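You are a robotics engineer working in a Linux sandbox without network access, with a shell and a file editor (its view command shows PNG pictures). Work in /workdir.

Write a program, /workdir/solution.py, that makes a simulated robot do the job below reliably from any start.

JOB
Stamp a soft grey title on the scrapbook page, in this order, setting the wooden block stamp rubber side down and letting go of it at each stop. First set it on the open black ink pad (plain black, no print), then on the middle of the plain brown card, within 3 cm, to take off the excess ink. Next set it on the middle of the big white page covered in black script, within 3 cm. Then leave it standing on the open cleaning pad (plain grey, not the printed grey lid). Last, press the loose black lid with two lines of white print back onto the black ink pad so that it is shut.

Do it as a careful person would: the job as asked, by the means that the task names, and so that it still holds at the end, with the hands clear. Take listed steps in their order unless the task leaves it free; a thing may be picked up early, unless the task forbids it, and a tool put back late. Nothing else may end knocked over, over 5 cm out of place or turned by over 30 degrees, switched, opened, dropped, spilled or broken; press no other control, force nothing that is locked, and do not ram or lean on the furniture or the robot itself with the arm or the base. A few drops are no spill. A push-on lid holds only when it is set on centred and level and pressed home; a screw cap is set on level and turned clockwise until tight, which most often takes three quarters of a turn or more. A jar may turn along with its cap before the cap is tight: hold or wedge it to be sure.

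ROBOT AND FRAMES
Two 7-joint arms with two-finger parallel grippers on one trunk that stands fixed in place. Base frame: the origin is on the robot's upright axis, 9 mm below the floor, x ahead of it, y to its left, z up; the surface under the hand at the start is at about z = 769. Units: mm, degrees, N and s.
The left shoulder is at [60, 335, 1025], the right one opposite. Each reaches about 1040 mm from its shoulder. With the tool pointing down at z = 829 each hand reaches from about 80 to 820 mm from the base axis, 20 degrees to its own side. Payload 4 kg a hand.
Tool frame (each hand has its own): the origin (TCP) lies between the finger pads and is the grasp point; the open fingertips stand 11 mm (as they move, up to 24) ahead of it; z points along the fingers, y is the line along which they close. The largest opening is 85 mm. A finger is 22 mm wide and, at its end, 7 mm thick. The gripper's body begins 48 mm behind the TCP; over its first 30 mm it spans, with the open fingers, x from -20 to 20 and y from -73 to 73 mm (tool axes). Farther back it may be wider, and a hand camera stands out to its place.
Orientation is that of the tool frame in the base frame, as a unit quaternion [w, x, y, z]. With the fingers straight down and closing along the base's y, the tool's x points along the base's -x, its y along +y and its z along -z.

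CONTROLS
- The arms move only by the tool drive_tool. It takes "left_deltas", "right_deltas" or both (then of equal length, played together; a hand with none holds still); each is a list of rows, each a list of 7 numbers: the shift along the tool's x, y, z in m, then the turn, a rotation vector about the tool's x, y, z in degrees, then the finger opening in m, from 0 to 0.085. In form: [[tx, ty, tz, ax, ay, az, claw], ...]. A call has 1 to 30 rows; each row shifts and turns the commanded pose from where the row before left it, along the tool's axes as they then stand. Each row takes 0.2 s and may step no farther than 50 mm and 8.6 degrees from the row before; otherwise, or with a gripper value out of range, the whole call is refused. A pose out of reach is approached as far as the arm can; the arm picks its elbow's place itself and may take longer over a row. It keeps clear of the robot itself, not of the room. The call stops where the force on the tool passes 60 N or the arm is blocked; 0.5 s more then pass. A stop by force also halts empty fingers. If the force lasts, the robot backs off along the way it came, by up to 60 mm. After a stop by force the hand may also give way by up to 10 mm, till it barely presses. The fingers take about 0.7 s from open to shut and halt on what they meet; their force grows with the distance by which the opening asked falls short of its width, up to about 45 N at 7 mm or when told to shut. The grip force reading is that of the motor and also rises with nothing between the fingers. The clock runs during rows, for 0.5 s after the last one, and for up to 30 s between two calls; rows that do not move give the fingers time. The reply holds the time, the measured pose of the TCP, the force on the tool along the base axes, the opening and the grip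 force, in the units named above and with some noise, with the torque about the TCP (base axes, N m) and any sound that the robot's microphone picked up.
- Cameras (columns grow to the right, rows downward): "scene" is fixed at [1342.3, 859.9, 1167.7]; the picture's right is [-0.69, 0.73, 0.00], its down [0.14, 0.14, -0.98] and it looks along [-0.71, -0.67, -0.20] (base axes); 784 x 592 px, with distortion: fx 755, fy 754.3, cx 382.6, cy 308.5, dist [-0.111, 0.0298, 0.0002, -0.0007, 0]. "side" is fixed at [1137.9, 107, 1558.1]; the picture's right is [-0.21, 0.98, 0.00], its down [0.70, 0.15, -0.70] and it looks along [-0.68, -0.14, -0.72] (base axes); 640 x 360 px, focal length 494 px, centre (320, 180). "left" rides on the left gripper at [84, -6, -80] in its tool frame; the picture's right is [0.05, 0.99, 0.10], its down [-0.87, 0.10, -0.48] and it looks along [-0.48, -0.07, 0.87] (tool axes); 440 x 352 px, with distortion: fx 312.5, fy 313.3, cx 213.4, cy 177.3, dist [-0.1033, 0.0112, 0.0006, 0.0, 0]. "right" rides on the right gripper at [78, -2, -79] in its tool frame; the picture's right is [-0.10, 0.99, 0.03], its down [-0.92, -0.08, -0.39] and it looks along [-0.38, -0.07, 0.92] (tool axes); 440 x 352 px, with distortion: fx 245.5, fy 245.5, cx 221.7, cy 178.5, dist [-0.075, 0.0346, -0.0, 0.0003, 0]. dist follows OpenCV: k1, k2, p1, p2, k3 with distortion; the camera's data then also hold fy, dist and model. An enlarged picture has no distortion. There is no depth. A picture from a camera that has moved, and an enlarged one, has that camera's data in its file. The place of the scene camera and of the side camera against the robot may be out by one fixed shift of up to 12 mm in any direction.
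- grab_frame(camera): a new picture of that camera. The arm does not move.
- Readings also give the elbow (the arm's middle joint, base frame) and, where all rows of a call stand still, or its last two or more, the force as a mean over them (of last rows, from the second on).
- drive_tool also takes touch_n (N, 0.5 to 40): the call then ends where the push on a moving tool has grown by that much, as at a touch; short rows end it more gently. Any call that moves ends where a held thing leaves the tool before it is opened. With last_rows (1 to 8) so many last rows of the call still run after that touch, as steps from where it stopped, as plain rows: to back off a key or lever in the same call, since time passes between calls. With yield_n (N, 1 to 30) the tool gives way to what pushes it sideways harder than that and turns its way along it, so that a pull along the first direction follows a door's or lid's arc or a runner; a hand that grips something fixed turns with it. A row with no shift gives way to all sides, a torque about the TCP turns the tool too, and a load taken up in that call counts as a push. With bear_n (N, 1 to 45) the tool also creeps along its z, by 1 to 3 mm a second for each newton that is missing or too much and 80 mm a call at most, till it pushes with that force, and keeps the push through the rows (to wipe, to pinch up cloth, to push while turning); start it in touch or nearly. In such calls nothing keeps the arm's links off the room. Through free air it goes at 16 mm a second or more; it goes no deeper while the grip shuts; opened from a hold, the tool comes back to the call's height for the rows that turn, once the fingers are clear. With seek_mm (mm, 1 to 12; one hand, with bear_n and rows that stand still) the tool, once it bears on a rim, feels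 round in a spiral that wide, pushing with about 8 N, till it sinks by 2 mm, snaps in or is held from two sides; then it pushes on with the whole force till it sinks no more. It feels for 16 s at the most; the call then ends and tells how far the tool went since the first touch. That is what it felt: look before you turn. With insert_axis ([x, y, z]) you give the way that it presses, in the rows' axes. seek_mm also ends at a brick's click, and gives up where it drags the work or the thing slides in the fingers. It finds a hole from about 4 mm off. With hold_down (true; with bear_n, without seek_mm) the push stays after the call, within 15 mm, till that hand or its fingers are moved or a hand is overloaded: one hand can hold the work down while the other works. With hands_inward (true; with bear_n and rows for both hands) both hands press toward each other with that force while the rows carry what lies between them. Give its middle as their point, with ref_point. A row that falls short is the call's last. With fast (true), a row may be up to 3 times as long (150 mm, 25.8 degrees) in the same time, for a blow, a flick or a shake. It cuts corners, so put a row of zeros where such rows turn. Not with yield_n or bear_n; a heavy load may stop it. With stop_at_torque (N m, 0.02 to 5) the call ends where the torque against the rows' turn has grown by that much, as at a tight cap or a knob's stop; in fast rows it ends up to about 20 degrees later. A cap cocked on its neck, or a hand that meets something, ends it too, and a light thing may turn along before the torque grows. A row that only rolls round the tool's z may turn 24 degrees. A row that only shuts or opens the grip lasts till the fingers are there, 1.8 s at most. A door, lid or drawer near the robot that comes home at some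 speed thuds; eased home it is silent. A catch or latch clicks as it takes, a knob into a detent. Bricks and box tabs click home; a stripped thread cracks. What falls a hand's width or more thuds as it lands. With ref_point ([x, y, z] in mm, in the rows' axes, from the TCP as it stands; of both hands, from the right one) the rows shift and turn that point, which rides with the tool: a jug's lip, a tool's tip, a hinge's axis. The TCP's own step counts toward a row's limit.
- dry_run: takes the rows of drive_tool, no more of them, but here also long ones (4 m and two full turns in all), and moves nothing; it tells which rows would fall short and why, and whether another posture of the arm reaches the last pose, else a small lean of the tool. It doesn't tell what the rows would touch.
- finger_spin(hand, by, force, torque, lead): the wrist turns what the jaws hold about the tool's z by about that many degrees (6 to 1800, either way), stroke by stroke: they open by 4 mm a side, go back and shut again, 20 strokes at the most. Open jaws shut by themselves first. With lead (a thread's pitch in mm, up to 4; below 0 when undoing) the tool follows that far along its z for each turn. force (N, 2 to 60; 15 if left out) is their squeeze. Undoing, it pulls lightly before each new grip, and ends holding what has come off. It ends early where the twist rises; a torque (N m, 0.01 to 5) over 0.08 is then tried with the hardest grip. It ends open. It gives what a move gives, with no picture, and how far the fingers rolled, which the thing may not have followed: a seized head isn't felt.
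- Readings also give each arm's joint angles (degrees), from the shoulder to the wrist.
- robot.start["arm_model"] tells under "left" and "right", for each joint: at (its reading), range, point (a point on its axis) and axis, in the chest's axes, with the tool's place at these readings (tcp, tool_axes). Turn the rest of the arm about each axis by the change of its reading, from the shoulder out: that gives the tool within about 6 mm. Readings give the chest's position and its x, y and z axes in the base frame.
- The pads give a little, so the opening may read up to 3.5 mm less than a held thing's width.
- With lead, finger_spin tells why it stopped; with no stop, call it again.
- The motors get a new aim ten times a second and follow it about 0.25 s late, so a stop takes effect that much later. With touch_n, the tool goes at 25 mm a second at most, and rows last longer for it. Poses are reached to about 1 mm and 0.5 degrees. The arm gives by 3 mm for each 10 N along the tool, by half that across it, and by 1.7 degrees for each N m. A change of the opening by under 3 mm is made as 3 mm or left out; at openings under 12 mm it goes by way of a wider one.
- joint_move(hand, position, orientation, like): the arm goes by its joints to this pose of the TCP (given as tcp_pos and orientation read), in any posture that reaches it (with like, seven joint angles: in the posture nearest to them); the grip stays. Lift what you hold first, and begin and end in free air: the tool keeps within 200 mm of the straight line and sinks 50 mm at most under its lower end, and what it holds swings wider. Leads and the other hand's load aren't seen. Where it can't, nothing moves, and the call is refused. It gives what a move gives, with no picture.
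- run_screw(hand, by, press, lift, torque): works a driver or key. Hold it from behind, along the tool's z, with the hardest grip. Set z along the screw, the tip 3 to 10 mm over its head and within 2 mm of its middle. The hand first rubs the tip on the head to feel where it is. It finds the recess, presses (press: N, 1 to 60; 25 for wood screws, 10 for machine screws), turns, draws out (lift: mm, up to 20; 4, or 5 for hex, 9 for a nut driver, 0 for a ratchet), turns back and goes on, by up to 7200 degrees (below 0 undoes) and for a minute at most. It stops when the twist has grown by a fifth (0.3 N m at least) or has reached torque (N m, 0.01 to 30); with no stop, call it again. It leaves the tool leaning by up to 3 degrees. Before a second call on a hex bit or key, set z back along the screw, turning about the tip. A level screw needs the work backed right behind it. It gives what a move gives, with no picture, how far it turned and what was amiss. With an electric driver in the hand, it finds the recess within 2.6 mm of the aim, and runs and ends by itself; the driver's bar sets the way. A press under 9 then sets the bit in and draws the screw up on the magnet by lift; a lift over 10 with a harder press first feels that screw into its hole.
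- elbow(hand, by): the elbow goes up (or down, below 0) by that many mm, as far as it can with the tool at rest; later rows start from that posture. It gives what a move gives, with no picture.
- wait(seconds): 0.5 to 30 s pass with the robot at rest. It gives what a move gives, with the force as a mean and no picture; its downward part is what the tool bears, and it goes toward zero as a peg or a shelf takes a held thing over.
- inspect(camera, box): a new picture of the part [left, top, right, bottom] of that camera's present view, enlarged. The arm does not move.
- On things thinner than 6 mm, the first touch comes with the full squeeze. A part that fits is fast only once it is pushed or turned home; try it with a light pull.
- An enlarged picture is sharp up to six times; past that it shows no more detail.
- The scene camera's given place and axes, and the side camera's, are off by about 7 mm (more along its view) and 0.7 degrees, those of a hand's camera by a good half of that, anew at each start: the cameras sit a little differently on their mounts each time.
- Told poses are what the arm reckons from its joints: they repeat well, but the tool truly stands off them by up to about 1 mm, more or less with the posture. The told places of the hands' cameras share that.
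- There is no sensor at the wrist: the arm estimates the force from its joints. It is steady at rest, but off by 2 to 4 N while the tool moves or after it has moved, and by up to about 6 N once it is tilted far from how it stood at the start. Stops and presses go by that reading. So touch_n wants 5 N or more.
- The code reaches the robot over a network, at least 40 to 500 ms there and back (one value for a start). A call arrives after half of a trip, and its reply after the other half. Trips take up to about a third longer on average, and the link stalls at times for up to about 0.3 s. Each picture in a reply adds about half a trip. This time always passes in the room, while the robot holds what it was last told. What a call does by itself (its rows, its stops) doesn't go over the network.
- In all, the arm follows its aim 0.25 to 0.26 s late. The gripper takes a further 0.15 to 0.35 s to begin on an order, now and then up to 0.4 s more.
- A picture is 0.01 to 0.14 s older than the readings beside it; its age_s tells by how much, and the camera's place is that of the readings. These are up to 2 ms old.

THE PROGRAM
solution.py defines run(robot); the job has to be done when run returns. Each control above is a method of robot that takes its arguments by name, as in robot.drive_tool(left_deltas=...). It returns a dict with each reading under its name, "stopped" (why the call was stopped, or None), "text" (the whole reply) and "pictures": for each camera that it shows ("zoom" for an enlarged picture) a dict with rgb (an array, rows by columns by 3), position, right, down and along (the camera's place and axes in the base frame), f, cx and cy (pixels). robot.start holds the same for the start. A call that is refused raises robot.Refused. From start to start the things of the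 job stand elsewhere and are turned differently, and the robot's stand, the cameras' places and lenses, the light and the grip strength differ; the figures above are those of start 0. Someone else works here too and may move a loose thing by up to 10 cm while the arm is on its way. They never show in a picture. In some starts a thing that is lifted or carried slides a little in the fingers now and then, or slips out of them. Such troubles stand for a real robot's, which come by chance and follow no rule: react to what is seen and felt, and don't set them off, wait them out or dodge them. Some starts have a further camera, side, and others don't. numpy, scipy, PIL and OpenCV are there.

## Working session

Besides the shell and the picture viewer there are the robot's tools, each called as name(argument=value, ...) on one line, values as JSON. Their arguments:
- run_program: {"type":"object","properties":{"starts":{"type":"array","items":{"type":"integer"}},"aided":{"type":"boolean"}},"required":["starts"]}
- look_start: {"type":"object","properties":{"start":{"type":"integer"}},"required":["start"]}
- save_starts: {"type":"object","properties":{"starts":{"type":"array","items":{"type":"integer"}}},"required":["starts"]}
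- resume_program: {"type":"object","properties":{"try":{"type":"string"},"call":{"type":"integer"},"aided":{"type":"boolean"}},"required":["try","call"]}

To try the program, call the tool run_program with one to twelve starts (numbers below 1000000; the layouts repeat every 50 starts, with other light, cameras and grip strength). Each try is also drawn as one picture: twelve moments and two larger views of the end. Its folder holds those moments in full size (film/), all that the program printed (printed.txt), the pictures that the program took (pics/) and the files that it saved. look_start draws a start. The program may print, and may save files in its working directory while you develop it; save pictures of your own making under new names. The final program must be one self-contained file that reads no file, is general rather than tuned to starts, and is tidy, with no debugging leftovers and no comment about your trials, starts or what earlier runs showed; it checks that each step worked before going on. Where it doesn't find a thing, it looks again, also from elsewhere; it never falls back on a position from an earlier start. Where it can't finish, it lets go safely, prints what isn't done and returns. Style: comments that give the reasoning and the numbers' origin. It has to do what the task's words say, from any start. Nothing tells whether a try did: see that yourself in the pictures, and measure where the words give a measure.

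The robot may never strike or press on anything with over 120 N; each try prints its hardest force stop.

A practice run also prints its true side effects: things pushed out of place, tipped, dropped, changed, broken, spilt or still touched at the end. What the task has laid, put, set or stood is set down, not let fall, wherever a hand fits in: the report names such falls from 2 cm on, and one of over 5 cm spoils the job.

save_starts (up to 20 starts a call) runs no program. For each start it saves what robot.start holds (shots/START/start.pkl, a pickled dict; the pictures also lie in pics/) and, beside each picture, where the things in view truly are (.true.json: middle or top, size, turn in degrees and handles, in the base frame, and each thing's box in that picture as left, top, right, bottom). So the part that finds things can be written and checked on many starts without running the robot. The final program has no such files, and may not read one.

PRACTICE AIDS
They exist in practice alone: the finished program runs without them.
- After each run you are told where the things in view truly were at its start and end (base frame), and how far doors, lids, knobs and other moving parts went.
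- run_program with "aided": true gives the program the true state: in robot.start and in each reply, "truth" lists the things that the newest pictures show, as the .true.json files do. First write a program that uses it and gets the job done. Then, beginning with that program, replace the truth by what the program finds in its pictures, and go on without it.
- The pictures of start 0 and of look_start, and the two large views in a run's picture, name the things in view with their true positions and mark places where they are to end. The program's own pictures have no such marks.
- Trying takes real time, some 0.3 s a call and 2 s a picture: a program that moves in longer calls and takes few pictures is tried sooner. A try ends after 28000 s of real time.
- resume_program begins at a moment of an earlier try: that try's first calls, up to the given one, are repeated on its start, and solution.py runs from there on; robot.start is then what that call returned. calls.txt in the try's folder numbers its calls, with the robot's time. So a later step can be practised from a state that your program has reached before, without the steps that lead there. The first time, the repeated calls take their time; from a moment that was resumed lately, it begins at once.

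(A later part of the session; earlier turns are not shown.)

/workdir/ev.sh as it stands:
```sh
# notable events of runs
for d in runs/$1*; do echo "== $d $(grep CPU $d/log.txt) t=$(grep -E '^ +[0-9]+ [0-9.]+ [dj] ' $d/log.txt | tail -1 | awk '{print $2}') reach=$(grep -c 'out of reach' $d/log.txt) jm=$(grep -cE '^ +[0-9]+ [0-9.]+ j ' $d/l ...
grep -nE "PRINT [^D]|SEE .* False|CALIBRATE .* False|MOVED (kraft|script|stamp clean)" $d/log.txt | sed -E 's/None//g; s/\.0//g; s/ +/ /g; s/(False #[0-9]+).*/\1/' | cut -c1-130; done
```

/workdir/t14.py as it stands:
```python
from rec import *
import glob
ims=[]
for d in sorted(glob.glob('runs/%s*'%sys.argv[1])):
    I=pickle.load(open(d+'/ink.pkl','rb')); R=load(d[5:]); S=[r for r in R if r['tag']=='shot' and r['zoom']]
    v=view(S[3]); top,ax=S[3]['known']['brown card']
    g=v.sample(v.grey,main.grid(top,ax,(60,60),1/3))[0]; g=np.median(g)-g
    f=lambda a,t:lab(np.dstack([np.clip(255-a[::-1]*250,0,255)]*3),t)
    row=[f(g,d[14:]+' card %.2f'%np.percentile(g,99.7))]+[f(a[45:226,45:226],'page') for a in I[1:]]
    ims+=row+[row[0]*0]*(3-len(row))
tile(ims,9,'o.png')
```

run_program(starts=[126,129,112,164,108,133,159,171], aided=true)

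```text
start 126: the program ran to its end; ended at 474 s after 292 calls; force stops 0; side effects: none; picture: runs/033_start126/film.png
truly, at the start (base frame, mm): road trip stamp middle [648.0, -17.0, 781.0], turned 117.0 degrees; black ink pad middle [647.0, 63.0, 774.0], turned 34.0 degrees; kraft card middle [556.0, -427.0, 768.0], its own corners [[502.0, -394.0, 768.0], [509.0, -469.0, 768.0], [610.0, -460.0, 768.0], [603.0, -384.0, 768.0]], 100% lying open; script scrapbook page middle [616.0, -205.0, 768.0], its own corners [[456.0, -61.0, 768.0], [471.0, -365.0, 768.0], [776.0, -350.0, 768.0], [760.0, -45.0, 768.0]], 100% lying open; stamp cleaning pad middle [993.0, -278.0, 774.0], turned 117.0 degrees; glue stick cap middle [464.0, 384.0, 848.0], turned -43.0 degrees; mint card middle [469.0, 190.0, 768.0], its own corners [[414.0, 223.0, 768.0], [422.0, 147.0, 768.0], [523.0, 157.0, 768.0], [515.0, 233.0, 768.0]], 100% lying open; glue stick middle [464.0, 384.0, 808.0], turned -43.0 degrees; ink dauber middle [411.0, 353.0, 796.0], turned -87.0 degrees; paper burnisher middle [462.0, 94.0, 771.0], turned 10.0 degrees; pink dotted paper middle [630.0, 216.0, 769.0], its own corners [[544.0, 280.0, 769.0], [566.0, 130.0, 769.0], [717.0, 152.0, 769.0], [694.0, 303.0, 769.0]], 100% lying open; green sprig paper middle [636.0, 225.0, 769.0], its own corners [[555.0, 296.0, 769.0], [565.0, 144.0, 768.0], [717.0, 153.0, 769.0], [707.0, 306.0, 769.0]], 100% lying open; yellow check paper middle [642.0, 233.0, 768.0], its own corners [[567.0, 311.0, 768.0], [564.0, 159.0, 768.0], [716.0, 155.0, 768.0], [720.0, 307.0, 768.0]], 100% lying open; embossing crank middle [699.0, 411.0, 891.0], turned to 0.0 degrees (shut 0.0, open 1440.0); blank gift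 tag middle [736.0, 367.0, 768.0], its own corners [[763.0, 391.0, 768.0], [695.0, 388.0, 768.0], [697.0, 343.0, 768.0], [765.0, 346.0, 768.0]], 100% lying open; embossing folder's lid middle [595.0, 519.0, 806.0], turned to -0.0 degrees (shut 0.0, open 110.0)
truly, at the end (base frame, mm): road trip stamp middle [991.0, -276.0, 793.0], turned 166.0 degrees; black ink pad middle [651.0, 62.0, 774.0], turned 34.0 degrees; kraft card middle [557.0, -427.0, 768.0], its own corners [[502.0, -394.0, 768.0], [510.0, -470.0, 768.0], [611.0, -460.0, 768.0], [604.0, -384.0, 768.0]], 100% lying open; script scrapbook page middle [616.0, -205.0, 768.0], its own corners [[456.0, -61.0, 768.0], [471.0, -365.0, 768.0], [776.0, -350.0, 768.0], [760.0, -45.0, 768.0]], 100% lying open; stamp cleaning pad middle [993.0, -278.0, 774.0], turned 117.0 degrees; glue stick cap middle [464.0, 384.0, 848.0], turned -43.0 degrees; embossing folder's lid middle [595.0, 519.0, 806.0], turned to -0.0 degrees (shut 0.0, open 110.0); embossing folder middle [598.0, 519.0, 801.0], slid to 0.0 (shut 0.0, open 200.0); floral die cut middle [520.0, -586.0, 782.0], its own corners [[512.0, -565.0, 782.0], [509.0, -606.0, 782.0], [528.0, -608.0, 782.0], [531.0, -566.0, 783.0]], 100% lying open; narrow paper strip middle [510.0, -584.0, 781.0], its own corners [[461.0, -573.0, 780.0], [460.0, -581.0, 780.0], [559.0, -594.0, 781.0], [560.0, -586.0, 781.0]], 100% lying open; yellow honeycomb tag middle [547.0, -576.0, 782.0], its own corners [[543.0, -559.0, 781.0], [537.0, -593.0, 782.0], [554.0, -594.0, 782.0], [553.0, -560.0, 781.0]], 100% lying open; sage flowered scrap middle [474.0, -598.0, 780.0], its own corners [[457.0, -581.0, 779.0], [456.0, -613.0, 779.0], [492.0, -614.0, 780.0], [493.0, -582.0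, 780.0]], 100% lying open; orange paper strip middle [544.0, -604.0, 783.0], its own corners [[496.0, -598.0, 783.0], [496.0, -609.0, 783.0], [591.0, -610.0, 782.0], [591.0, -599.0, 782.0]], 100% lying open; embossing crank middle [699.0, 411.0, 891.0], turned to 0.0 degrees (shut 0.0, open 1440.0); white square card middle [529.0, -624.0, 781.0], its own corners [[493.0, -584.0, 781.0], [489.0, -660.0, 781.0], [565.0, -664.0, 781.0], [569.0, -588.0, 782.0]], 100% lying open; kraft paper strip middle [489.0, -636.0, 782.0], its own corners [[484.0, -599.0, 783.0], [482.0, -674.0, 782.0], [494.0, -674.0, 782.0], [496.0, -599.0, 783.0]], 100% lying open
truly, parts that move: embossing crank turns from 0 (shut) to 1440 (open) degrees: 0 at the start, 0 to 0 on the way, 0 at the end; embossing folder's lid turns from 0 (shut) to 110 (open) degrees: -0 at the start, -0 to -0 on the way, -0 at the end; embossing folder slides from 0 (shut) to 200 (open) mm: 0 at the start, 0 to 0 on the way, 0 at the end; paper pad's cover turns from 0 (shut) to 180 (open) degrees: -0 at the start, -0 to -0 on the way, -0 at the end; punch lever turns from 0 (shut) to 12 (open) degrees: -0 at the start, -0 to -0 on the way, -0 at the end

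start 129: the program ran to its end; ended at 545 s after 279 calls; force stops 0; side effects: none; picture: runs/033_start129/film.png
truly, at the start (base frame, mm): road trip stamp middle [664.0, 119.0, 766.0], turned 116.0 degrees; black ink pad middle [621.0, 23.0, 759.0], turned -168.0 degrees; kraft card middle [593.0, -415.0, 754.0], its own corners [[538.0, -383.0, 754.0], [547.0, -459.0, 754.0], [648.0, -446.0, 754.0], [639.0, -371.0, 754.0]], 100% lying open; script scrapbook page middle [647.0, -192.0, 754.0], its own corners [[484.0, -51.0, 754.0], [507.0, -355.0, 754.0], [811.0, -332.0, 754.0], [788.0, -28.0, 754.0]], 100% lying open; stamp cleaning pad middle [844.0, -144.0, 759.0], turned -125.0 degrees; mint card middle [490.0, 200.0, 754.0], its own corners [[435.0, 231.0, 754.0], [444.0, 156.0, 754.0], [545.0, 168.0, 754.0], [536.0, 244.0, 754.0]], 100% lying open; paper burnisher middle [528.0, 97.0, 757.0], turned 1.0 degrees; glue stick cap middle [578.0, 385.0, 833.0], turned -106.0 degrees; pink dotted paper middle [651.0, 230.0, 754.0], its own corners [[563.0, 292.0, 754.0], [589.0, 142.0, 754.0], [739.0, 168.0, 754.0], [713.0, 318.0, 754.0]], 100% lying open; green sprig paper middle [657.0, 238.0, 754.0], its own corners [[574.0, 308.0, 754.0], [587.0, 156.0, 754.0], [739.0, 169.0, 754.0], [726.0, 321.0, 754.0]], 100% lying open; yellow check paper middle [662.0, 247.0, 754.0], its own corners [[586.0, 323.0, 754.0], [586.0, 171.0, 754.0], [738.0, 171.0, 754.0], [738.0, 323.0, 754.0]], 100% lying open; ink dauber middle [429.0, 361.0, 781.0], turned -86.0 degrees; glue stick middle [578.0, 385.0, 794.0], turned -106.0 degrees; embossing crank middle [713.0, 429.0, 877.0], turned to 0.0 degrees (shut 0.0, open 1440.0); black ink pad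 lid middle [790.0, 60.0, 757.0], turned -86.0 degrees; blank gift tag middle [753.0, 383.0, 754.0], its own corners [[780.0, 408.0, 754.0], [711.0, 403.0, 754.0], [714.0, 358.0, 754.0], [783.0, 363.0, 754.0]], 100% lying open
truly, at the end (base frame, mm): road trip stamp middle [844.0, -144.0, 778.0], turned -145.0 degrees; black ink pad middle [621.0, 22.0, 759.0], turned -168.0 degrees; kraft card middle [593.0, -415.0, 754.0], its own corners [[538.0, -383.0, 754.0], [547.0, -459.0, 754.0], [648.0, -447.0, 754.0], [639.0, -371.0, 754.0]], 100% lying open; script scrapbook page middle [647.0, -192.0, 754.0], its own corners [[484.0, -51.0, 754.0], [507.0, -355.0, 754.0], [811.0, -332.0, 754.0], [788.0, -28.0, 754.0]], 100% lying open; stamp cleaning pad middle [844.0, -144.0, 759.0], turned -125.0 degrees; glue stick cap middle [578.0, 385.0, 833.0], turned -106.0 degrees; embossing folder's lid middle [590.0, 514.0, 791.0], turned to -0.0 degrees (shut 0.0, open 110.0); embossing folder middle [593.0, 515.0, 786.0], slid to 0.0 (shut 0.0, open 200.0); sage flowered scrap middle [515.0, -588.0, 764.0], its own corners [[498.0, -571.0, 764.0], [497.0, -603.0, 764.0], [533.0, -604.0, 765.0], [534.0, -572.0, 765.0]], 100% lying open; narrow paper strip middle [550.0, -573.0, 765.0], its own corners [[501.0, -563.0, 764.0], [500.0, -572.0, 764.0], [600.0, -582.0, 766.0], [601.0, -574.0, 766.0]], 100% lying open; floral die cut middle [561.0, -575.0, 767.0], its own corners [[553.0, -554.0, 767.0], [550.0, -595.0, 767.0], [569.0, -597.0, 767.0], [572.0, -555.0, 767.0]], 100% lying open; embossing crank middle [713.0, 429.0, 877.0], turned to 0.0 degrees (shut 0.0, open 1440.0); kraft paper strip middle [531.0, -626.0, 767.0], its own corners [[525.0, -588.0, 767.0],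 [525.0, -663.0, 767.0], [537.0, -663.0, 767.0], [537.0, -588.0, 767.0]], 100% lying open; yellow honeycomb tag middle [588.0, -565.0, 767.0], its own corners [[584.0, -547.0, 766.0], [578.0, -581.0, 767.0], [595.0, -582.0, 767.0], [593.0, -548.0, 766.0]], 100% lying open; orange paper strip middle [585.0, -592.0, 767.0], its own corners [[538.0, -587.0, 768.0], [538.0, -598.0, 768.0], [633.0, -598.0, 767.0], [633.0, -587.0, 767.0]], 100% lying open; white paper tab middle [520.0, -635.0, 766.0], its own corners [[504.0, -631.0, 766.0], [506.0, -643.0, 766.0], [535.0, -639.0, 766.0], [534.0, -627.0, 766.0]], 100% lying open
truly, parts that move: embossing crank turns from 0 (shut) to 1440 (open) degrees: 0 at the start, 0 to 0 on the way, 0 at the end; embossing folder's lid turns from 0 (shut) to 110 (open) degrees: -0 at the start, -0 to -0 on the way, -0 at the end; embossing folder slides from 0 (shut) to 200 (open) mm: 0 at the start, 0 to 0 on the way, 0 at the end; paper pad's cover turns from 0 (shut) to 180 (open) degrees: -0 at the start, -0 to -0 on the way, -0 at the end; punch lever turns from 0 (shut) to 12 (open) degrees: -0 at the start, -0 to -0 on the way, -0 at the end; album cover turns from 0 (shut) to 180 (open) degrees: -0 at the start, -0 to -0 on the way, -0 at the end

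start 112: the program ran to its end; ended at 401 s after 269 calls; force stops 0; side effects: none; picture: runs/033_start112/film.png
truly, at the start (base frame, mm): road trip stamp middle [697.0, -26.0, 781.0], turned 177.0 degrees; black ink pad middle [624.0, -91.0, 774.0], turned -39.0 degrees; kraft card middle [549.0, -539.0, 768.0], its own corners [[499.0, -499.0, 768.0], [498.0, -576.0, 768.0], [599.0, -578.0, 768.0], [601.0, -502.0, 768.0]], 100% lying open; script scrapbook page middle [635.0, -326.0, 768.0], its own corners [[493.0, -163.0, 768.0], [472.0, -467.0, 768.0], [776.0, -489.0, 768.0], [797.0, -184.0, 768.0]], 100% lying open; stamp cleaning pad middle [776.0, -235.0, 775.0], turned 150.0 degrees; glue stick cap middle [640.0, 250.0, 848.0], turned -50.0 degrees; embossing crank middle [676.0, 274.0, 891.0], turned to 0.0 degrees (shut 0.0, open 1440.0); mint card middle [536.0, 84.0, 768.0], its own corners [[486.0, 123.0, 768.0], [484.0, 47.0, 768.0], [586.0, 45.0, 768.0], [588.0, 121.0, 768.0]], 100% lying open; ink dauber middle [499.0, 252.0, 796.0], turned -94.0 degrees; glue stick middle [640.0, 250.0, 809.0], turned -50.0 degrees; paper burnisher middle [531.0, -11.0, 771.0], turned 22.0 degrees; pink dotted paper middle [700.0, 91.0, 769.0], its own corners [[622.0, 165.0, 769.0], [626.0, 12.0, 769.0], [778.0, 17.0, 769.0], [774.0, 169.0, 769.0]], 100% lying open; green sprig paper middle [707.0, 98.0, 769.0], its own corners [[635.0, 179.0, 769.0], [626.0, 27.0, 769.0], [778.0, 18.0, 769.0], [787.0, 170.0, 769.0]], 100% lying open; yellow check paper middle [713.0, 106.0, 768.0], its own corners [[649.0, 192.0, 768.0], [627.0, 42.0, 768.0], [778.0, 19.0, 768.0], [800.0, 170.0, 768.0]], 100% lying open; embossing folder's lid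 middle [580.0, 390.0, 806.0], turned to -0.0 degrees (shut 0.0, open 110.0); embossing folder middle [584.0, 390.0, 801.0], slid to 0.0 (shut 0.0, open 200.0)
truly, at the end (base frame, mm): road trip stamp middle [776.0, -235.0, 793.0], turned 151.0 degrees; black ink pad middle [627.0, -91.0, 774.0], turned -39.0 degrees; kraft card middle [548.0, -539.0, 768.0], its own corners [[499.0, -499.0, 768.0], [497.0, -576.0, 768.0], [598.0, -578.0, 768.0], [600.0, -502.0, 768.0]], 100% lying open; script scrapbook page middle [635.0, -326.0, 768.0], its own corners [[493.0, -163.0, 768.0], [472.0, -467.0, 768.0], [776.0, -489.0, 768.0], [797.0, -184.0, 768.0]], 100% lying open; stamp cleaning pad middle [776.0, -235.0, 775.0], turned 151.0 degrees; yellow honeycomb tag middle [522.0, -686.0, 782.0], its own corners [[521.0, -669.0, 782.0], [511.0, -701.0, 783.0], [527.0, -704.0, 783.0], [530.0, -670.0, 782.0]], 100% lying open; narrow paper strip middle [484.0, -689.0, 781.0], its own corners [[437.0, -672.0, 780.0], [435.0, -681.0, 780.0], [532.0, -705.0, 782.0], [534.0, -697.0, 782.0]], 100% lying open; floral die cut middle [494.0, -693.0, 783.0], its own corners [[489.0, -670.0, 783.0], [481.0, -711.0, 782.0], [499.0, -715.0, 783.0], [508.0, -674.0, 783.0]], 100% lying open; cream paper strip middle [577.0, -686.0, 781.0], its own corners [[503.0, -669.0, 781.0], [501.0, -685.0, 781.0], [652.0, -703.0, 781.0], [654.0, -686.0, 781.0]], 100% lying open; sage flowered scrap middle [448.0, -699.0, 780.0], its own corners [[432.0, -680.0, 779.0], [427.0, -711.0, 779.0], [463.0, -717.0, 781.0], [468.0, -686.0, 781.0]], 100% lying open; orange paper strip middle [516.0, -713.0, 783.0], its own corners [[469.0, -701.0, 784.0], [468.0, -712.0, 783.0], [562.0, -725.0, 782.0],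 [564.0, -715.0, 783.0]], 100% lying open; long white offcut middle [364.0, -621.0, 767.0], its own corners [[361.0, -542.0, 767.0], [358.0, -700.0, 767.0], [367.0, -700.0, 767.0], [370.0, -542.0, 767.0]], 100% lying open; white square card middle [499.0, -731.0, 782.0], its own corners [[468.0, -687.0, 782.0], [455.0, -762.0, 781.0], [530.0, -776.0, 782.0], [543.0, -701.0, 782.0]], 100% lying open; coffee mug middle [699.0, -633.0, 815.0], turned -98.0 degrees; kraft paper strip middle [457.0, -739.0, 783.0], its own corners [[457.0, -701.0, 783.0], [446.0, -775.0, 782.0], [458.0, -777.0, 782.0], [469.0, -702.0, 783.0]], 100% lying open; gear lever photo middle [575.0, -736.0, 785.0], its own corners [[504.0, -679.0, 788.0], [495.0, -780.0, 783.0], [647.0, -793.0, 784.0], [655.0, -692.0, 788.0]], 100% lying open
truly, parts that move: embossing crank turns from 0 (shut) to 1440 (open) degrees: 0 at the start, 0 to 0 on the way, 0 at the end; embossing folder's lid turns from 0 (shut) to 110 (open) degrees: -0 at the start, -0 to -0 on the way, -0 at the end; embossing folder slides from 0 (shut) to 200 (open) mm: 0 at the start, 0 to 0 on the way, 0 at the end; paper pad's cover turns from 0 (shut) to 180 (open) degrees: -0 at the start, -0 to -0 on the way, -0 at the end; album cover turns from 0 (shut) to 180 (open) degrees: -0 at the start, -0 to -0 on the way, -0 at the end

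start 164: the program ran to its end; ended at 498 s after 299 calls; force stops 0; side effects: none; picture: runs/033_start164/film.png
truly, at the start (base frame, mm): road trip stamp middle [917.0, -16.0, 782.0], turned 71.0 degrees; black ink pad middle [778.0, 40.0, 775.0], turned -149.0 degrees; kraft card middle [929.0, 458.0, 769.0], its own corners [[979.0, 419.0, 769.0], [981.0, 495.0, 769.0], [879.0, 498.0, 769.0], [878.0, 421.0, 769.0]], 100% lying open; script scrapbook page middle [844.0, 246.0, 769.0], its own corners [[986.0, 83.0, 769.0], [1006.0, 387.0, 769.0], [702.0, 408.0, 769.0], [682.0, 104.0, 769.0]], 100% lying open; stamp cleaning pad middle [417.0, 96.0, 775.0], turned -51.0 degrees; punch lever middle [493.0, -316.0, 806.0], turned to -0.0 degrees (shut 0.0, open 12.0); tag punch middle [498.0, -322.0, 784.0], turned 39.0 degrees; paper pad's cover middle [590.0, -154.0, 775.0], turned to -0.0 degrees (shut 0.0, open 180.0); teal dotted pad sheet middle [589.0, -154.0, 773.0], its own corners [[659.0, -235.0, 773.0], [670.0, -83.0, 773.0], [520.0, -72.0, 773.0], [509.0, -224.0, 774.0]], 100% lying open; paper pad middle [588.0, -153.0, 772.0], turned 86.0 degrees; brown sprig pad sheet middle [589.0, -154.0, 772.0], its own corners [[659.0, -235.0, 772.0], [670.0, -83.0, 772.0], [520.0, -72.0, 772.0], [509.0, -224.0, 772.0]], 100% lying open; stamp cleaning pad lid middle [479.0, 218.0, 773.0], turned 37.0 degrees; stylus middle [488.0, 341.0, 773.0], turned 51.0 degrees; teal ink pad lid middle [559.0, 119.0, 780.0], turned 86.0 degrees; blank gift tag middle [658.0, -309.0, 769.0], its own corners [[628.0, -329.0, 769.0], [696.0, -334.0, 769.0], [699.0, -289.0, 769.0], [631.0, -284.0, 769.0]], 100% lying open; teal ink pad middle [559.0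, 119.0, 775.0], turned 86.0 degrees
truly, at the end (base frame, mm): road trip stamp middle [417.0, 94.0, 794.0], turned -61.0 degrees; black ink pad middle [778.0, 44.0, 775.0], turned -149.0 degrees; kraft card middle [929.0, 459.0, 769.0], its own corners [[979.0, 420.0, 769.0], [981.0, 496.0, 769.0], [879.0, 498.0, 769.0], [878.0, 422.0, 769.0]], 100% lying open; script scrapbook page middle [844.0, 246.0, 769.0], its own corners [[986.0, 83.0, 769.0], [1006.0, 387.0, 769.0], [702.0, 408.0, 769.0], [682.0, 104.0, 769.0]], 100% lying open; stamp cleaning pad middle [417.0, 96.0, 775.0], turned -51.0 degrees; eraser middle [620.0, 519.0, 775.0], turned 93.0 degrees; button box lid middle [656.0, 708.0, 843.0], turned 93.0 degrees; pencil middle [563.0, 381.0, 772.0], turned 81.0 degrees; punch lever middle [493.0, -316.0, 806.0], turned to -0.0 degrees (shut 0.0, open 12.0); stylus middle [488.0, 341.0, 773.0], turned 51.0 degrees; button box middle [656.0, 708.0, 808.0], turned 93.0 degrees; journaling pen middle [622.0, 357.0, 773.0], turned 93.0 degrees; embossing crank middle [766.0, -364.0, 892.0], turned to 0.0 degrees (shut 0.0, open 1440.0); embossing machine middle [746.0, -468.0, 826.0], turned 79.0 degrees; tag punch middle [498.0, -322.0, 784.0], turned 39.0 degrees; coffee mug middle [780.0, 553.0, 816.0], turned 82.0 degrees
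truly, parts that move: punch lever turns from 0 (shut) to 12 (open) degrees: -0 at the start, -0 to -0 on the way, -0 at the end; paper pad's cover turns from 0 (shut) to 180 (open) degrees: -0 at the start, -0 to -0 on the way, -0 at the end; embossing crank turns from 0 (shut) to 1440 (open) degrees: 0 at the start, 0 to 0 on the way, 0 at the end; embossing folder's lid turns from 0 (shut) to 110 (open) degrees: -0 at the start, -0 to -0 on the way, -0 at the end; embossing folder slides from 0 (shut) to 200 (open) mm: 0 at the start, 0 to 0 on the way, 0 at the end; album cover turns from 0 (shut) to 180 (open) degrees: -0 at the start, -0 to -0 on the way, -0 at the end
Trouble with the stamp: it slipped out of the fingers. Looking again.

start 108: the program ran to its end; ended at 525 s after 275 calls; force stops 0; side effects: none; picture: runs/033_start108/film.png
truly, at the start (base frame, mm): road trip stamp middle [523.0, -34.0, 769.0], turned 71.0 degrees; black ink pad middle [617.0, 1.0, 762.0], turned 111.0 degrees; kraft card middle [573.0, -453.0, 756.0], its own corners [[518.0, -421.0, 756.0], [528.0, -497.0, 756.0], [628.0, -484.0, 756.0], [618.0, -408.0, 756.0]], 100% lying open; script scrapbook page middle [625.0, -229.0, 756.0], its own corners [[460.0, -90.0, 756.0], [486.0, -394.0, 756.0], [790.0, -368.0, 756.0], [764.0, -65.0, 756.0]], 100% lying open; stamp cleaning pad middle [818.0, -253.0, 762.0], turned -54.0 degrees; glue stick cap middle [528.0, 320.0, 836.0], turned -58.0 degrees; glue stick middle [528.0, 320.0, 797.0], turned -58.0 degrees; embossing crank middle [658.0, 385.0, 879.0], turned to 0.0 degrees (shut 0.0, open 1440.0); mint card middle [464.0, 161.0, 756.0], its own corners [[409.0, 192.0, 756.0], [419.0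, 116.0, 756.0], [520.0, 130.0, 756.0], [510.0, 205.0, 756.0]], 100% lying open; ink dauber middle [401.0, 321.0, 784.0], turned -85.0 degrees; pink dotted paper middle [625.0, 193.0, 757.0], its own corners [[536.0, 254.0, 757.0], [564.0, 104.0, 757.0], [714.0, 132.0, 757.0], [686.0, 281.0, 757.0]], 100% lying open; green sprig paper middle [631.0, 201.0, 757.0], its own corners [[547.0, 270.0, 757.0], [562.0, 118.0, 757.0], [714.0, 132.0, 757.0], [699.0, 284.0, 757.0]], 100% lying open; yellow check paper middle [636.0, 209.0, 756.0], its own corners [[559.0, 285.0, 756.0], [560.0, 133.0, 756.0], [713.0, 134.0, 756.0], [711.0, 286.0, 756.0]], 100% lying open; paper burnisher middle [440.0, 59.0, 759.0], turned -40.0 degrees; embossing folder's lid middle [549.0, 487.0, 794.0], turned to -0.0 degrees (shut 0.0, open 110.0); embossing folder middle [553.0, 488.0, 789.0], slid to 0.0 (shut 0.0, open 200.0)
truly, at the end (base frame, mm): road trip stamp middle [817.0, -253.0, 781.0], turned -34.0 degrees; black ink pad middle [618.0, 3.0, 762.0], turned 111.0 degrees; kraft card middle [573.0, -452.0, 756.0], its own corners [[517.0, -421.0, 756.0], [527.0, -497.0, 756.0], [628.0, -483.0, 756.0], [618.0, -408.0, 756.0]], 100% lying open; script scrapbook page middle [625.0, -229.0, 756.0], its own corners [[460.0, -90.0, 756.0], [486.0, -394.0, 756.0], [790.0, -368.0, 756.0], [764.0, -65.0, 756.0]], 100% lying open; stamp cleaning pad middle [818.0, -253.0, 762.0], turned -54.0 degrees; embossing folder's lid middle [549.0, 487.0, 794.0], turned to -0.0 degrees (shut 0.0, open 110.0); embossing folder middle [553.0, 488.0, 789.0], slid to 0.0 (shut 0.0, open 200.0); embossing crank middle [658.0, 385.0, 879.0], turned to 0.0 degrees (shut 0.0, open 1440.0); narrow paper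 strip middle [532.0, -611.0, 769.0], its own corners [[482.0, -602.0, 768.0], [482.0, -611.0, 768.0], [581.0, -620.0, 770.0], [582.0, -612.0, 770.0]], 100% lying open; floral die cut middle [542.0, -613.0, 771.0], its own corners [[534.0, -592.0, 771.0], [532.0, -634.0, 770.0], [551.0, -635.0, 771.0], [553.0, -593.0, 771.0]], 100% lying open; sage flowered scrap middle [497.0, -626.0, 768.0], its own corners [[479.0, -610.0, 767.0], [479.0, -642.0, 767.0], [515.0, -642.0, 769.0], [515.0, -610.0, 769.0]], 100% lying open; yellow honeycomb tag middle [569.0, -603.0, 770.0], its own corners [[564.0, -586.0, 769.0], [560.0, -619.0, 771.0], [577.0, -620.0, 771.0], [574.0, -586.0, 769.0]], 100% lying open; black paper pennant middle [500.0, -642.0, 770.0], its own corners [[502.0, -629.0, 770.0], [492.0, -645.0, 769.0], [506.0, -648.0, 770.0], [502.0, -629.0, 770.0]], 100% lying open; orange paper strip middle [567.0, -630.0, 771.0], its own corners [[519.0, -626.0, 772.0], [519.0, -637.0, 771.0], [614.0, -635.0, 770.0], [614.0, -624.0, 771.0]], 100% lying open; glue stick cap middle [528.0, 320.0, 836.0], turned -58.0 degrees; kraft paper strip middle [513.0, -664.0, 771.0], its own corners [[507.0, -627.0, 771.0], [507.0, -702.0, 770.0], [519.0, -702.0, 770.0], [519.0, -627.0, 771.0]], 100% lying open
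truly, parts that move: embossing crank turns from 0 (shut) to 1440 (open) degrees: 0 at the start, 0 to 0 on the way, 0 at the end; embossing folder's lid turns from 0 (shut) to 110 (open) degrees: -0 at the start, -0 to -0 on the way, -0 at the end; embossing folder slides from 0 (shut) to 200 (open) mm: 0 at the start, 0 to 0 on the way, 0 at the end; paper pad's cover turns from 0 (shut) to 180 (open) degrees: -0 at the start, -0 to -0 on the way, -0 at the end; punch lever turns from 0 (shut) to 12 (open) degrees: -0 at the start, -0 to -0 on the way, -0 at the end; album cover turns from 0 (shut) to 180 (open) degrees: -0 at the start, -0 to -0 on the way, -0 at the end

start 133: the program ran to its end; ended at 553 s after 300 calls; force stops 0; side effects: none; picture: runs/033_start133/film.png
truly, at the start (base frame, mm): road trip stamp middle [635.0, -9.0, 771.0], turned -58.0 degrees; black ink pad middle [704.0, 37.0, 764.0], turned -56.0 degrees; kraft card middle [657.0, -436.0, 758.0], its own corners [[601.0, -407.0, 758.0], [613.0, -482.0, 758.0], [713.0, -466.0, 758.0], [701.0, -391.0, 758.0]], 100% lying open; script scrapbook page middle [702.0, -212.0, 758.0], its own corners [[533.0, -78.0, 758.0], [569.0, -381.0, 758.0], [871.0, -345.0, 758.0], [836.0, -43.0, 758.0]], 100% lying open; stamp cleaning pad middle [875.0, -312.0, 764.0], turned 52.0 degrees; glue stick cap middle [555.0, 332.0, 837.0], turned -58.0 degrees; mint card middle [530.0, 173.0, 758.0], its own corners [[473.0, 203.0, 758.0], [486.0, 128.0, 758.0], [586.0, 144.0, 758.0], [574.0, 219.0, 758.0]], 100% lying open; glue stick middle [555.0, 332.0, 798.0], turned -58.0 degrees; paper burnisher middle [522.0, 71.0, 761.0], turned 21.0 degrees; ink dauber middle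 [462.0, 332.0, 786.0], turned -84.0 degrees; pink dotted paper middle [690.0, 210.0, 759.0], its own corners [[599.0, 268.0, 759.0], [631.0, 119.0, 759.0], [780.0, 152.0, 759.0], [748.0, 301.0, 759.0]], 100% lying open; green sprig paper middle [695.0, 219.0, 758.0], its own corners [[609.0, 285.0, 758.0], [629.0, 133.0, 758.0], [780.0, 153.0, 758.0], [761.0, 304.0, 758.0]], 100% lying open; yellow check paper middle [700.0, 227.0, 758.0], its own corners [[621.0, 300.0, 758.0], [627.0, 148.0, 758.0], [779.0, 154.0, 758.0], [773.0, 306.0, 758.0]], 100% lying open; embossing crank middle [718.0, 419.0, 881.0], turned to 0.0 degrees (shut 0.0, open 1440.0); embossing folder's lid middle [604.0, 516.0, 796.0], turned to -0.0 degrees (shut 0.0, open 110.0); embossing folder middle [608.0, 517.0, 791.0], slid to 0.0 (shut 0.0, open 200.0)
truly, at the end (base frame, mm): road trip stamp middle [876.0, -311.0, 783.0], turned 32.0 degrees; black ink pad middle [707.0, 37.0, 764.0], turned -55.0 degrees; kraft card middle [657.0, -436.0, 758.0], its own corners [[601.0, -407.0, 758.0], [613.0, -482.0, 758.0], [713.0, -466.0, 758.0], [701.0, -391.0, 758.0]], 100% lying open; script scrapbook page middle [702.0, -212.0, 758.0], its own corners [[533.0, -78.0, 758.0], [569.0, -381.0, 758.0], [871.0, -345.0, 758.0], [836.0, -43.0, 758.0]], 100% lying open; stamp cleaning pad middle [875.0, -312.0, 764.0], turned 52.0 degrees; embossing folder's lid middle [604.0, 516.0, 796.0], turned to -0.0 degrees (shut 0.0, open 110.0); embossing folder middle [608.0, 517.0, 791.0], slid to 0.0 (shut 0.0, open 200.0); long white offcut middle [490.0, -552.0, 756.0], its own corners [[472.0, -474.0, 756.0], [499.0, -630.0, 756.0], [508.0, -629.0, 756.0], [481.0, -473.0, 756.0]], 100% lying open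; glue stick cap middle [555.0, 332.0, 837.0], turned -58.0 degrees; embossing crank middle [718.0, 419.0, 881.0], turned to 0.0 degrees (shut 0.0, open 1440.0); sage flowered scrap middle [586.0, -613.0, 769.0], its own corners [[568.0, -597.0, 768.0], [569.0, -629.0, 768.0], [605.0, -628.0, 770.0], [604.0, -596.0, 769.0]], 100% lying open; black paper pennant middle [610.0, -615.0, 771.0], its own corners [[613.0, -601.0, 771.0], [602.0, -618.0, 771.0], [616.0, -621.0, 771.0], [613.0, -601.0, 771.0]], 100% lying open; narrow paper strip middle [621.0, -596.0, 770.0], its own corners [[571.0, -589.0, 769.0], [571.0, -597.0, 769.0], [671.0, -604.0, 770.0], [671.0, -595.0, 771.0]], 100% lying open; floral die cut middle [632.0, -598.0, 772.0], its own corners [[622.0, -577.0, 772.0], [622.0, -619.0, 771.0], [641.0, -619.0, 772.0], [642.0, -577.0, 772.0]], 100% lying open; kraft paper strip middle [604.0, -650.0, 772.0], its own corners [[596.0, -613.0, 772.0], [599.0, -688.0, 771.0], [611.0, -687.0, 771.0], [608.0, -612.0, 772.0]], 100% lying open; white paper tab middle [593.0, -658.0, 770.0], its own corners [[578.0, -654.0, 770.0], [579.0, -666.0, 770.0], [609.0, -663.0, 771.0], [608.0, -651.0, 771.0]], 100% lying open
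truly, parts that move: embossing crank turns from 0 (shut) to 1440 (open) degrees: 0 at the start, 0 to 0 on the way, 0 at the end; embossing folder's lid turns from 0 (shut) to 110 (open) degrees: -0 at the start, -0 to -0 on the way, -0 at the end; embossing folder slides from 0 (shut) to 200 (open) mm: 0 at the start, 0 to 0 on the way, 0 at the end; paper pad's cover turns from 0 (shut) to 180 (open) degrees: -0 at the start, -0 to -0 on the way, -0 at the end; album cover turns from 0 (shut) to 180 (open) degrees: -0 at the start, -0 to -0 on the way, -0 at the end
Trouble with the stamp: it slipped out of the fingers. Looking again.

start 159: the program ran to its end; ended at 453 s after 274 calls; force stops 0; side effects: none; picture: runs/033_start159/film.png
truly, at the start (base frame, mm): road trip stamp middle [470.0, 5.0, 776.0], turned 42.0 degrees; black ink pad middle [654.0, -4.0, 769.0], turned 45.0 degrees; kraft card middle [536.0, -440.0, 763.0], its own corners [[483.0, -404.0, 763.0], [487.0, -481.0, 763.0], [588.0, -476.0, 763.0], [585.0, -400.0, 763.0]], 100% lying open; script scrapbook page middle [606.0, -222.0, 763.0], its own corners [[453.0, -70.0, 763.0], [454.0, -375.0, 763.0], [759.0, -374.0, 763.0], [758.0, -69.0, 763.0]], 100% lying open; stamp cleaning pad middle [755.0, -252.0, 769.0], turned 71.0 degrees; mint card middle [478.0, 180.0, 763.0], its own corners [[426.0, 216.0, 763.0], [429.0, 140.0, 763.0], [531.0, 145.0, 763.0], [527.0, 221.0, 763.0]], 100% lying open; paper burnisher middle [500.0, 73.0, 766.0], turned 8.0 degrees; glue stick cap middle [560.0, 341.0, 843.0], turned -74.0 degrees; ink dauber middle [429.0, 345.0, 791.0], turned -90.0 degrees; glue stick middle [560.0, 341.0, 803.0], turned -74.0 degrees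; pink dotted paper middle [641.0, 199.0, 764.0], its own corners [[558.0, 267.0, 764.0], [573.0, 115.0, 764.0], [725.0, 130.0, 764.0], [710.0, 282.0, 764.0]], 100% lying open; green sprig paper middle [647.0, 207.0, 764.0], its own corners [[570.0, 282.0, 764.0], [572.0, 129.0, 764.0], [725.0, 131.0, 764.0], [723.0, 284.0, 764.0]], 100% lying open; yellow check paper middle [653.0, 214.0, 763.0], its own corners [[583.0, 296.0, 763.0], [572.0, 144.0, 763.0], [724.0, 133.0, 763.0], [735.0, 285.0, 763.0]], 100% lying open; embossing crank middle [669.0, 389.0, 886.0], turned to 0.0 degrees (shut 0.0, open 1440.0); black ink pad lid middle [768.0, 19.0, 767.0], turned -90.0 degrees
truly, at the end (base frame, mm): road trip stamp middle [755.0, -252.0, 788.0], turned 61.0 degrees; black ink pad middle [657.0, -4.0, 769.0], turned 44.0 degrees; kraft card middle [536.0, -440.0, 763.0], its own corners [[483.0, -404.0, 763.0], [487.0, -480.0, 763.0], [588.0, -476.0, 763.0], [585.0, -400.0, 763.0]], 100% lying open; script scrapbook page middle [606.0, -222.0, 763.0], its own corners [[453.0, -70.0, 763.0], [454.0, -374.0, 763.0], [759.0, -374.0, 763.0], [758.0, -69.0, 763.0]], 100% lying open; stamp cleaning pad middle [755.0, -252.0, 769.0], turned 71.0 degrees; embossing folder's lid middle [563.0, 494.0, 801.0], turned to -0.0 degrees (shut 0.0, open 110.0); embossing folder middle [567.0, 495.0, 796.0], slid to 0.0 (shut 0.0, open 200.0); embossing crank middle [669.0, 389.0, 886.0], turned to 0.0 degrees (shut 0.0, open 1440.0); yellow honeycomb tag middle [519.0, -589.0, 776.0], its own corners [[516.0, -572.0, 775.0], [509.0, -605.0, 777.0], [526.0, -607.0, 777.0], [526.0, -573.0, 775.0]], 100% lying open; floral die cut middle [492.0, -598.0, 777.0], its own corners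 [[485.0, -576.0, 777.0], [479.0, -617.0, 776.0], [498.0, -620.0, 777.0], [504.0, -578.0, 777.0]], 100% lying open; narrow paper strip middle [481.0, -595.0, 775.0], its own corners [[433.0, -582.0, 774.0], [432.0, -590.0, 774.0], [530.0, -608.0, 775.0], [531.0, -600.0, 776.0]], 100% lying open; orange paper strip middle [515.0, -617.0, 777.0], its own corners [[468.0, -608.0, 777.0], [467.0, -619.0, 777.0], [562.0, -626.0, 776.0], [562.0, -615.0, 777.0]], 100% lying open; cream paper strip middle [574.0, -585.0, 775.0], its own corners [[499.0, -574.0, 775.0], [498.0, -590.0, 775.0], [650.0, -597.0, 775.0], [651.0, -580.0, 775.0]], 100% lying open; sage flowered scrap middle [446.0, -607.0, 774.0], its own corners [[429.0, -589.0, 773.0], [426.0, -621.0, 773.0], [462.0, -624.0, 775.0], [465.0, -592.0, 774.0]], 100% lying open; glue stick cap middle [560.0, 341.0, 843.0], turned -74.0 degrees; white square card middle [499.0, -636.0, 775.0], its own corners [[465.0, -594.0, 775.0], [457.0, -670.0, 775.0], [533.0, -678.0, 775.0], [541.0, -602.0, 776.0]], 100% lying open
truly, parts that move: embossing crank turns from 0 (shut) to 1440 (open) degrees: 0 at the start, 0 to 0 on the way, 0 at the end; embossing folder's lid turns from 0 (shut) to 110 (open) degrees: -0 at the start, -0 to -0 on the way, -0 at the end; embossing folder slides from 0 (shut) to 200 (open) mm: 0 at the start, 0 to 0 on the way, 0 at the end; paper pad's cover turns from 0 (shut) to 180 (open) degrees: -0 at the start, -0 to -0 on the way, -0 at the end

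start 171: the program ran to its end; ended at 487 s after 292 calls; force stops 0; side effects: none; picture: runs/033_start171/film.png
truly, at the start (base frame, mm): road trip stamp middle [583.0, -43.0, 778.0], turned -97.0 degrees; black ink pad middle [654.0, -46.0, 771.0], turned 77.0 degrees; kraft card middle [559.0, -479.0, 766.0], its own corners [[509.0, -441.0, 766.0], [508.0, -517.0, 766.0], [610.0, -518.0, 766.0], [610.0, -441.0, 766.0]], 100% lying open; script scrapbook page middle [642.0, -265.0, 766.0], its own corners [[498.0, -105.0, 766.0], [481.0, -409.0, 766.0], [786.0, -426.0, 766.0], [802.0, -121.0, 766.0]], 100% lying open; stamp cleaning pad middle [758.0, -261.0, 772.0], turned 144.0 degrees; mint card middle [537.0, 143.0, 766.0], its own corners [[486.0, 182.0, 766.0], [486.0, 106.0, 766.0], [587.0, 105.0, 766.0], [588.0, 181.0, 766.0]], 100% lying open; glue stick cap middle [635.0, 316.0, 845.0], turned -109.0 degrees; ink dauber middle [497.0, 311.0, 793.0], turned -93.0 degrees; glue stick middle [635.0, 316.0, 806.0], turned -109.0 degrees; paper burnisher middle [534.0, 22.0, 768.0], turned 19.0 degrees; embossing crank middle [734.0, 334.0, 888.0], turned to 0.0 degrees (shut 0.0, open 1440.0); pink dotted paper middle [701.0, 153.0, 766.0], its own corners [[621.0, 225.0, 766.0], [628.0, 73.0, 766.0], [780.0, 80.0, 766.0], [773.0, 232.0, 766.0]], 100% lying open; green sprig paper middle [707.0, 160.0, 766.0], its own corners [[634.0, 240.0, 766.0], [628.0, 87.0, 766.0], [780.0, 81.0, 766.0], [786.0, 233.0, 766.0]], 100% lying open; yellow check paper middle [713.0, 168.0, 766.0], its own corners [[648.0, 253.0, 766.0], [628.0, 102.0, 766.0], [779.0, 82.0, 766.0], [799.0, 233.0, 766.0]], 100% lying open; embossing folder's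 lid middle [623.0, 435.0, 803.0], turned to -0.0 degrees (shut 0.0, open 110.0); embossing folder middle [626.0, 435.0, 798.0], slid to 0.0 (shut 0.0, open 200.0)
truly, at the end (base frame, mm): road trip stamp middle [759.0, -261.0, 791.0], turned 155.0 degrees; black ink pad middle [659.0, -44.0, 771.0], turned 77.0 degrees; kraft card middle [559.0, -478.0, 766.0], its own corners [[508.0, -440.0, 766.0], [508.0, -516.0, 766.0], [610.0, -516.0, 766.0], [610.0, -440.0, 766.0]], 100% lying open; script scrapbook page middle [642.0, -265.0, 766.0], its own corners [[498.0, -105.0, 766.0], [481.0, -409.0, 766.0], [785.0, -426.0, 766.0], [802.0, -121.0, 766.0]], 100% lying open; stamp cleaning pad middle [758.0, -261.0, 772.0], turned 144.0 degrees; floral die cut middle [506.0, -634.0, 780.0], its own corners [[501.0, -612.0, 780.0], [493.0, -653.0, 780.0], [512.0, -656.0, 780.0], [520.0, -615.0, 780.0]], 100% lying open; narrow paper strip middle [496.0, -630.0, 779.0], its own corners [[449.0, -615.0, 778.0], [447.0, -623.0, 778.0], [544.0, -646.0, 779.0], [546.0, -638.0, 779.0]], 100% lying open; yellow honeycomb tag middle [534.0, -627.0, 780.0], its own corners [[532.0, -609.0, 779.0], [523.0, -642.0, 780.0], [540.0, -645.0, 780.0], [542.0, -611.0, 779.0]], 100% lying open; black paper pennant middle [483.0, -647.0, 780.0], its own corners [[487.0, -633.0, 780.0], [474.0, -648.0, 780.0], [488.0, -653.0, 780.0], [487.0, -633.0, 780.0]], 100% lying open; sage flowered scrap middle [460.0, -641.0, 778.0], its own corners [[444.0, -622.0, 777.0], [440.0, -654.0, 777.0], [475.0, -659.0, 778.0], [480.0, -627.0, 778.0]], 100% lying open; orange paper strip middle [528.0, -654.0, 780.0], its own corners [[482.0, -643.0, 781.0], [480.0, -654.0, 781.0], [575.0, -666.0, 780.0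], [576.0, -655.0, 780.0]], 100% lying open; embossing folder's lid middle [623.0, 435.0, 803.0], turned to -0.0 degrees (shut 0.0, open 110.0); black paper pennant middle [460.0, -657.0, 779.0], its own corners [[464.0, -644.0, 779.0], [452.0, -659.0, 779.0], [465.0, -663.0, 779.0], [464.0, -644.0, 779.0]], 100% lying open; cream paper strip middle [590.0, -626.0, 779.0], its own corners [[515.0, -610.0, 779.0], [513.0, -627.0, 779.0], [665.0, -642.0, 779.0], [666.0, -626.0, 779.0]], 100% lying open; embossing folder middle [626.0, 435.0, 798.0], slid to 0.0 (shut 0.0, open 200.0); white square card middle [511.0, -673.0, 779.0], its own corners [[480.0, -629.0, 779.0], [468.0, -704.0, 778.0], [543.0, -716.0, 779.0], [555.0, -641.0, 779.0]], 100% lying open
truly, parts that move: embossing crank turns from 0 (shut) to 1440 (open) degrees: 0 at the start, 0 to 0 on the way, 0 at the end; embossing folder's lid turns from 0 (shut) to 110 (open) degrees: -0 at the start, -0 to -0 on the way, -0 at the end; embossing folder slides from 0 (shut) to 200 (open) mm: 0 at the start, 0 to 0 on the way, 0 at the end; paper pad's cover turns from 0 (shut) to 180 (open) degrees: -0 at the start, -0 to -0 on the way, -0 at the end; album cover turns from 0 (shut) to 180 (open) degrees: -0 at the start, -0 to -0 on the way, -0 at the end
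Trouble with the stamp: the fingers missed the stamp. Looking again.
```

```bash
cd /workdir && sh ev.sh 033; grep -h "TRY_STAMP\|TITLE" runs/033*/log.txt | tr '\n' ';' | sed 's/TRY_STAMP //g' | cut -c1-2500; python3 t14.py 033
```

```text
== runs/033_start108 CPU 28 pics 114 t=525.1 reach=0 jm=0 gaps inf 1.65 0.54  snap=1
50:SEE black lid False #33
349:PRINT lid-pad [0. 0. 6.] 0 0
== runs/033_start112 CPU 30 pics 110 t=401.4 reach=0 jm=0 gaps inf 1.57 0.35  snap=1
345:PRINT lid-pad [0. 0. 6.] 0 0
== runs/033_start126 CPU 30 pics 116 t=473.9 reach=0 jm=0 gaps inf 1.69 0.51  snap=1
50:SEE black lid False #33
54:SEE black lid False #34
57:SEE black lid False #35
371:PRINT lid-pad [0. 0. 5.] 0 0
== runs/033_start129 CPU 32 pics 110 t=544.6 reach=0 jm=0 gaps inf 1.35 0.27  snap=1
358:PRINT lid-pad [0. 0. 6.] 0 0
== runs/033_start133 CPU 33 pics 115 t=552.7 reach=0 jm=0 gaps inf 1.56 0.16  snap=1
193:PRINT Trouble with the stamp: it slipped out of the fingers. Looking again.
388:PRINT lid-pad [0. 0. 5.] 0 0
== runs/033_start159 CPU 29 pics 111 t=453.3 reach=0 jm=0 gaps inf 1.52 0.51  snap=1
349:PRINT lid-pad [0. 0. 5.] 0 0
== runs/033_start164 CPU 33 pics 118 t=497.9 reach=0 jm=0 gaps inf 1.38 0.60  snap=1
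60:SEE stamp False #35
246:PRINT Trouble with the stamp: it slipped out of the fingers. Looking again.
394:PRINT lid-pad [0. 0. 5.] 0 0
== runs/033_start171 CPU 32 pics 116 t=486.6 reach=0 jm=0 gaps inf 1.44 0.42  snap=1
83:PRINT Trouble with the stamp: the fingers missed the stamp. Looking again.
377:PRINT lid-pad [0. 0. 6.] 0 0
ink pad [0, 0, 19];brown card [0, 1, 14];page [2, -1, 14];cleaning pad [-1, 0, 19];TITLE_SHOWS True;ink pad [-1, 0, 19];brown card [0, 1, 14];page [0, 0, 14];cleaning pad [0, 0, 18];TITLE_SHOWS True;ink pad [1, 2, 19];brown card [1, 0, 13];page [4, 2, 13];cleaning pad [-2, 2, 19];TITLE_SHOWS True;ink pad [1, 1, 19];brown card [1, 0, 13];page [2, -1, 13];cleaning pad [0, 0, 19];TITLE_SHOWS True;ink pad [0, -1, 18];brown card [0, -1, 13];page [3, -2, 13];cleaning pad [1, 1, 19];TITLE_SHOWS True;ink pad [-1, 1, 19];brown card [-1, 0, 13];page [0, 0, 13];cleaning pad [0, 0, 19];TITLE_SHOWS True;ink pad [-2, 0, 19];brown card [1, 1, 13];page [1, 0, 13];cleaning pad [0, -2, 19];TITLE_SHOWS True;ink pad [1, 0, 19];brown card [1, 0, 13];page [1, 1, 13];cleaning pad [1, 0, 19];TITLE_SHOWS True;
```

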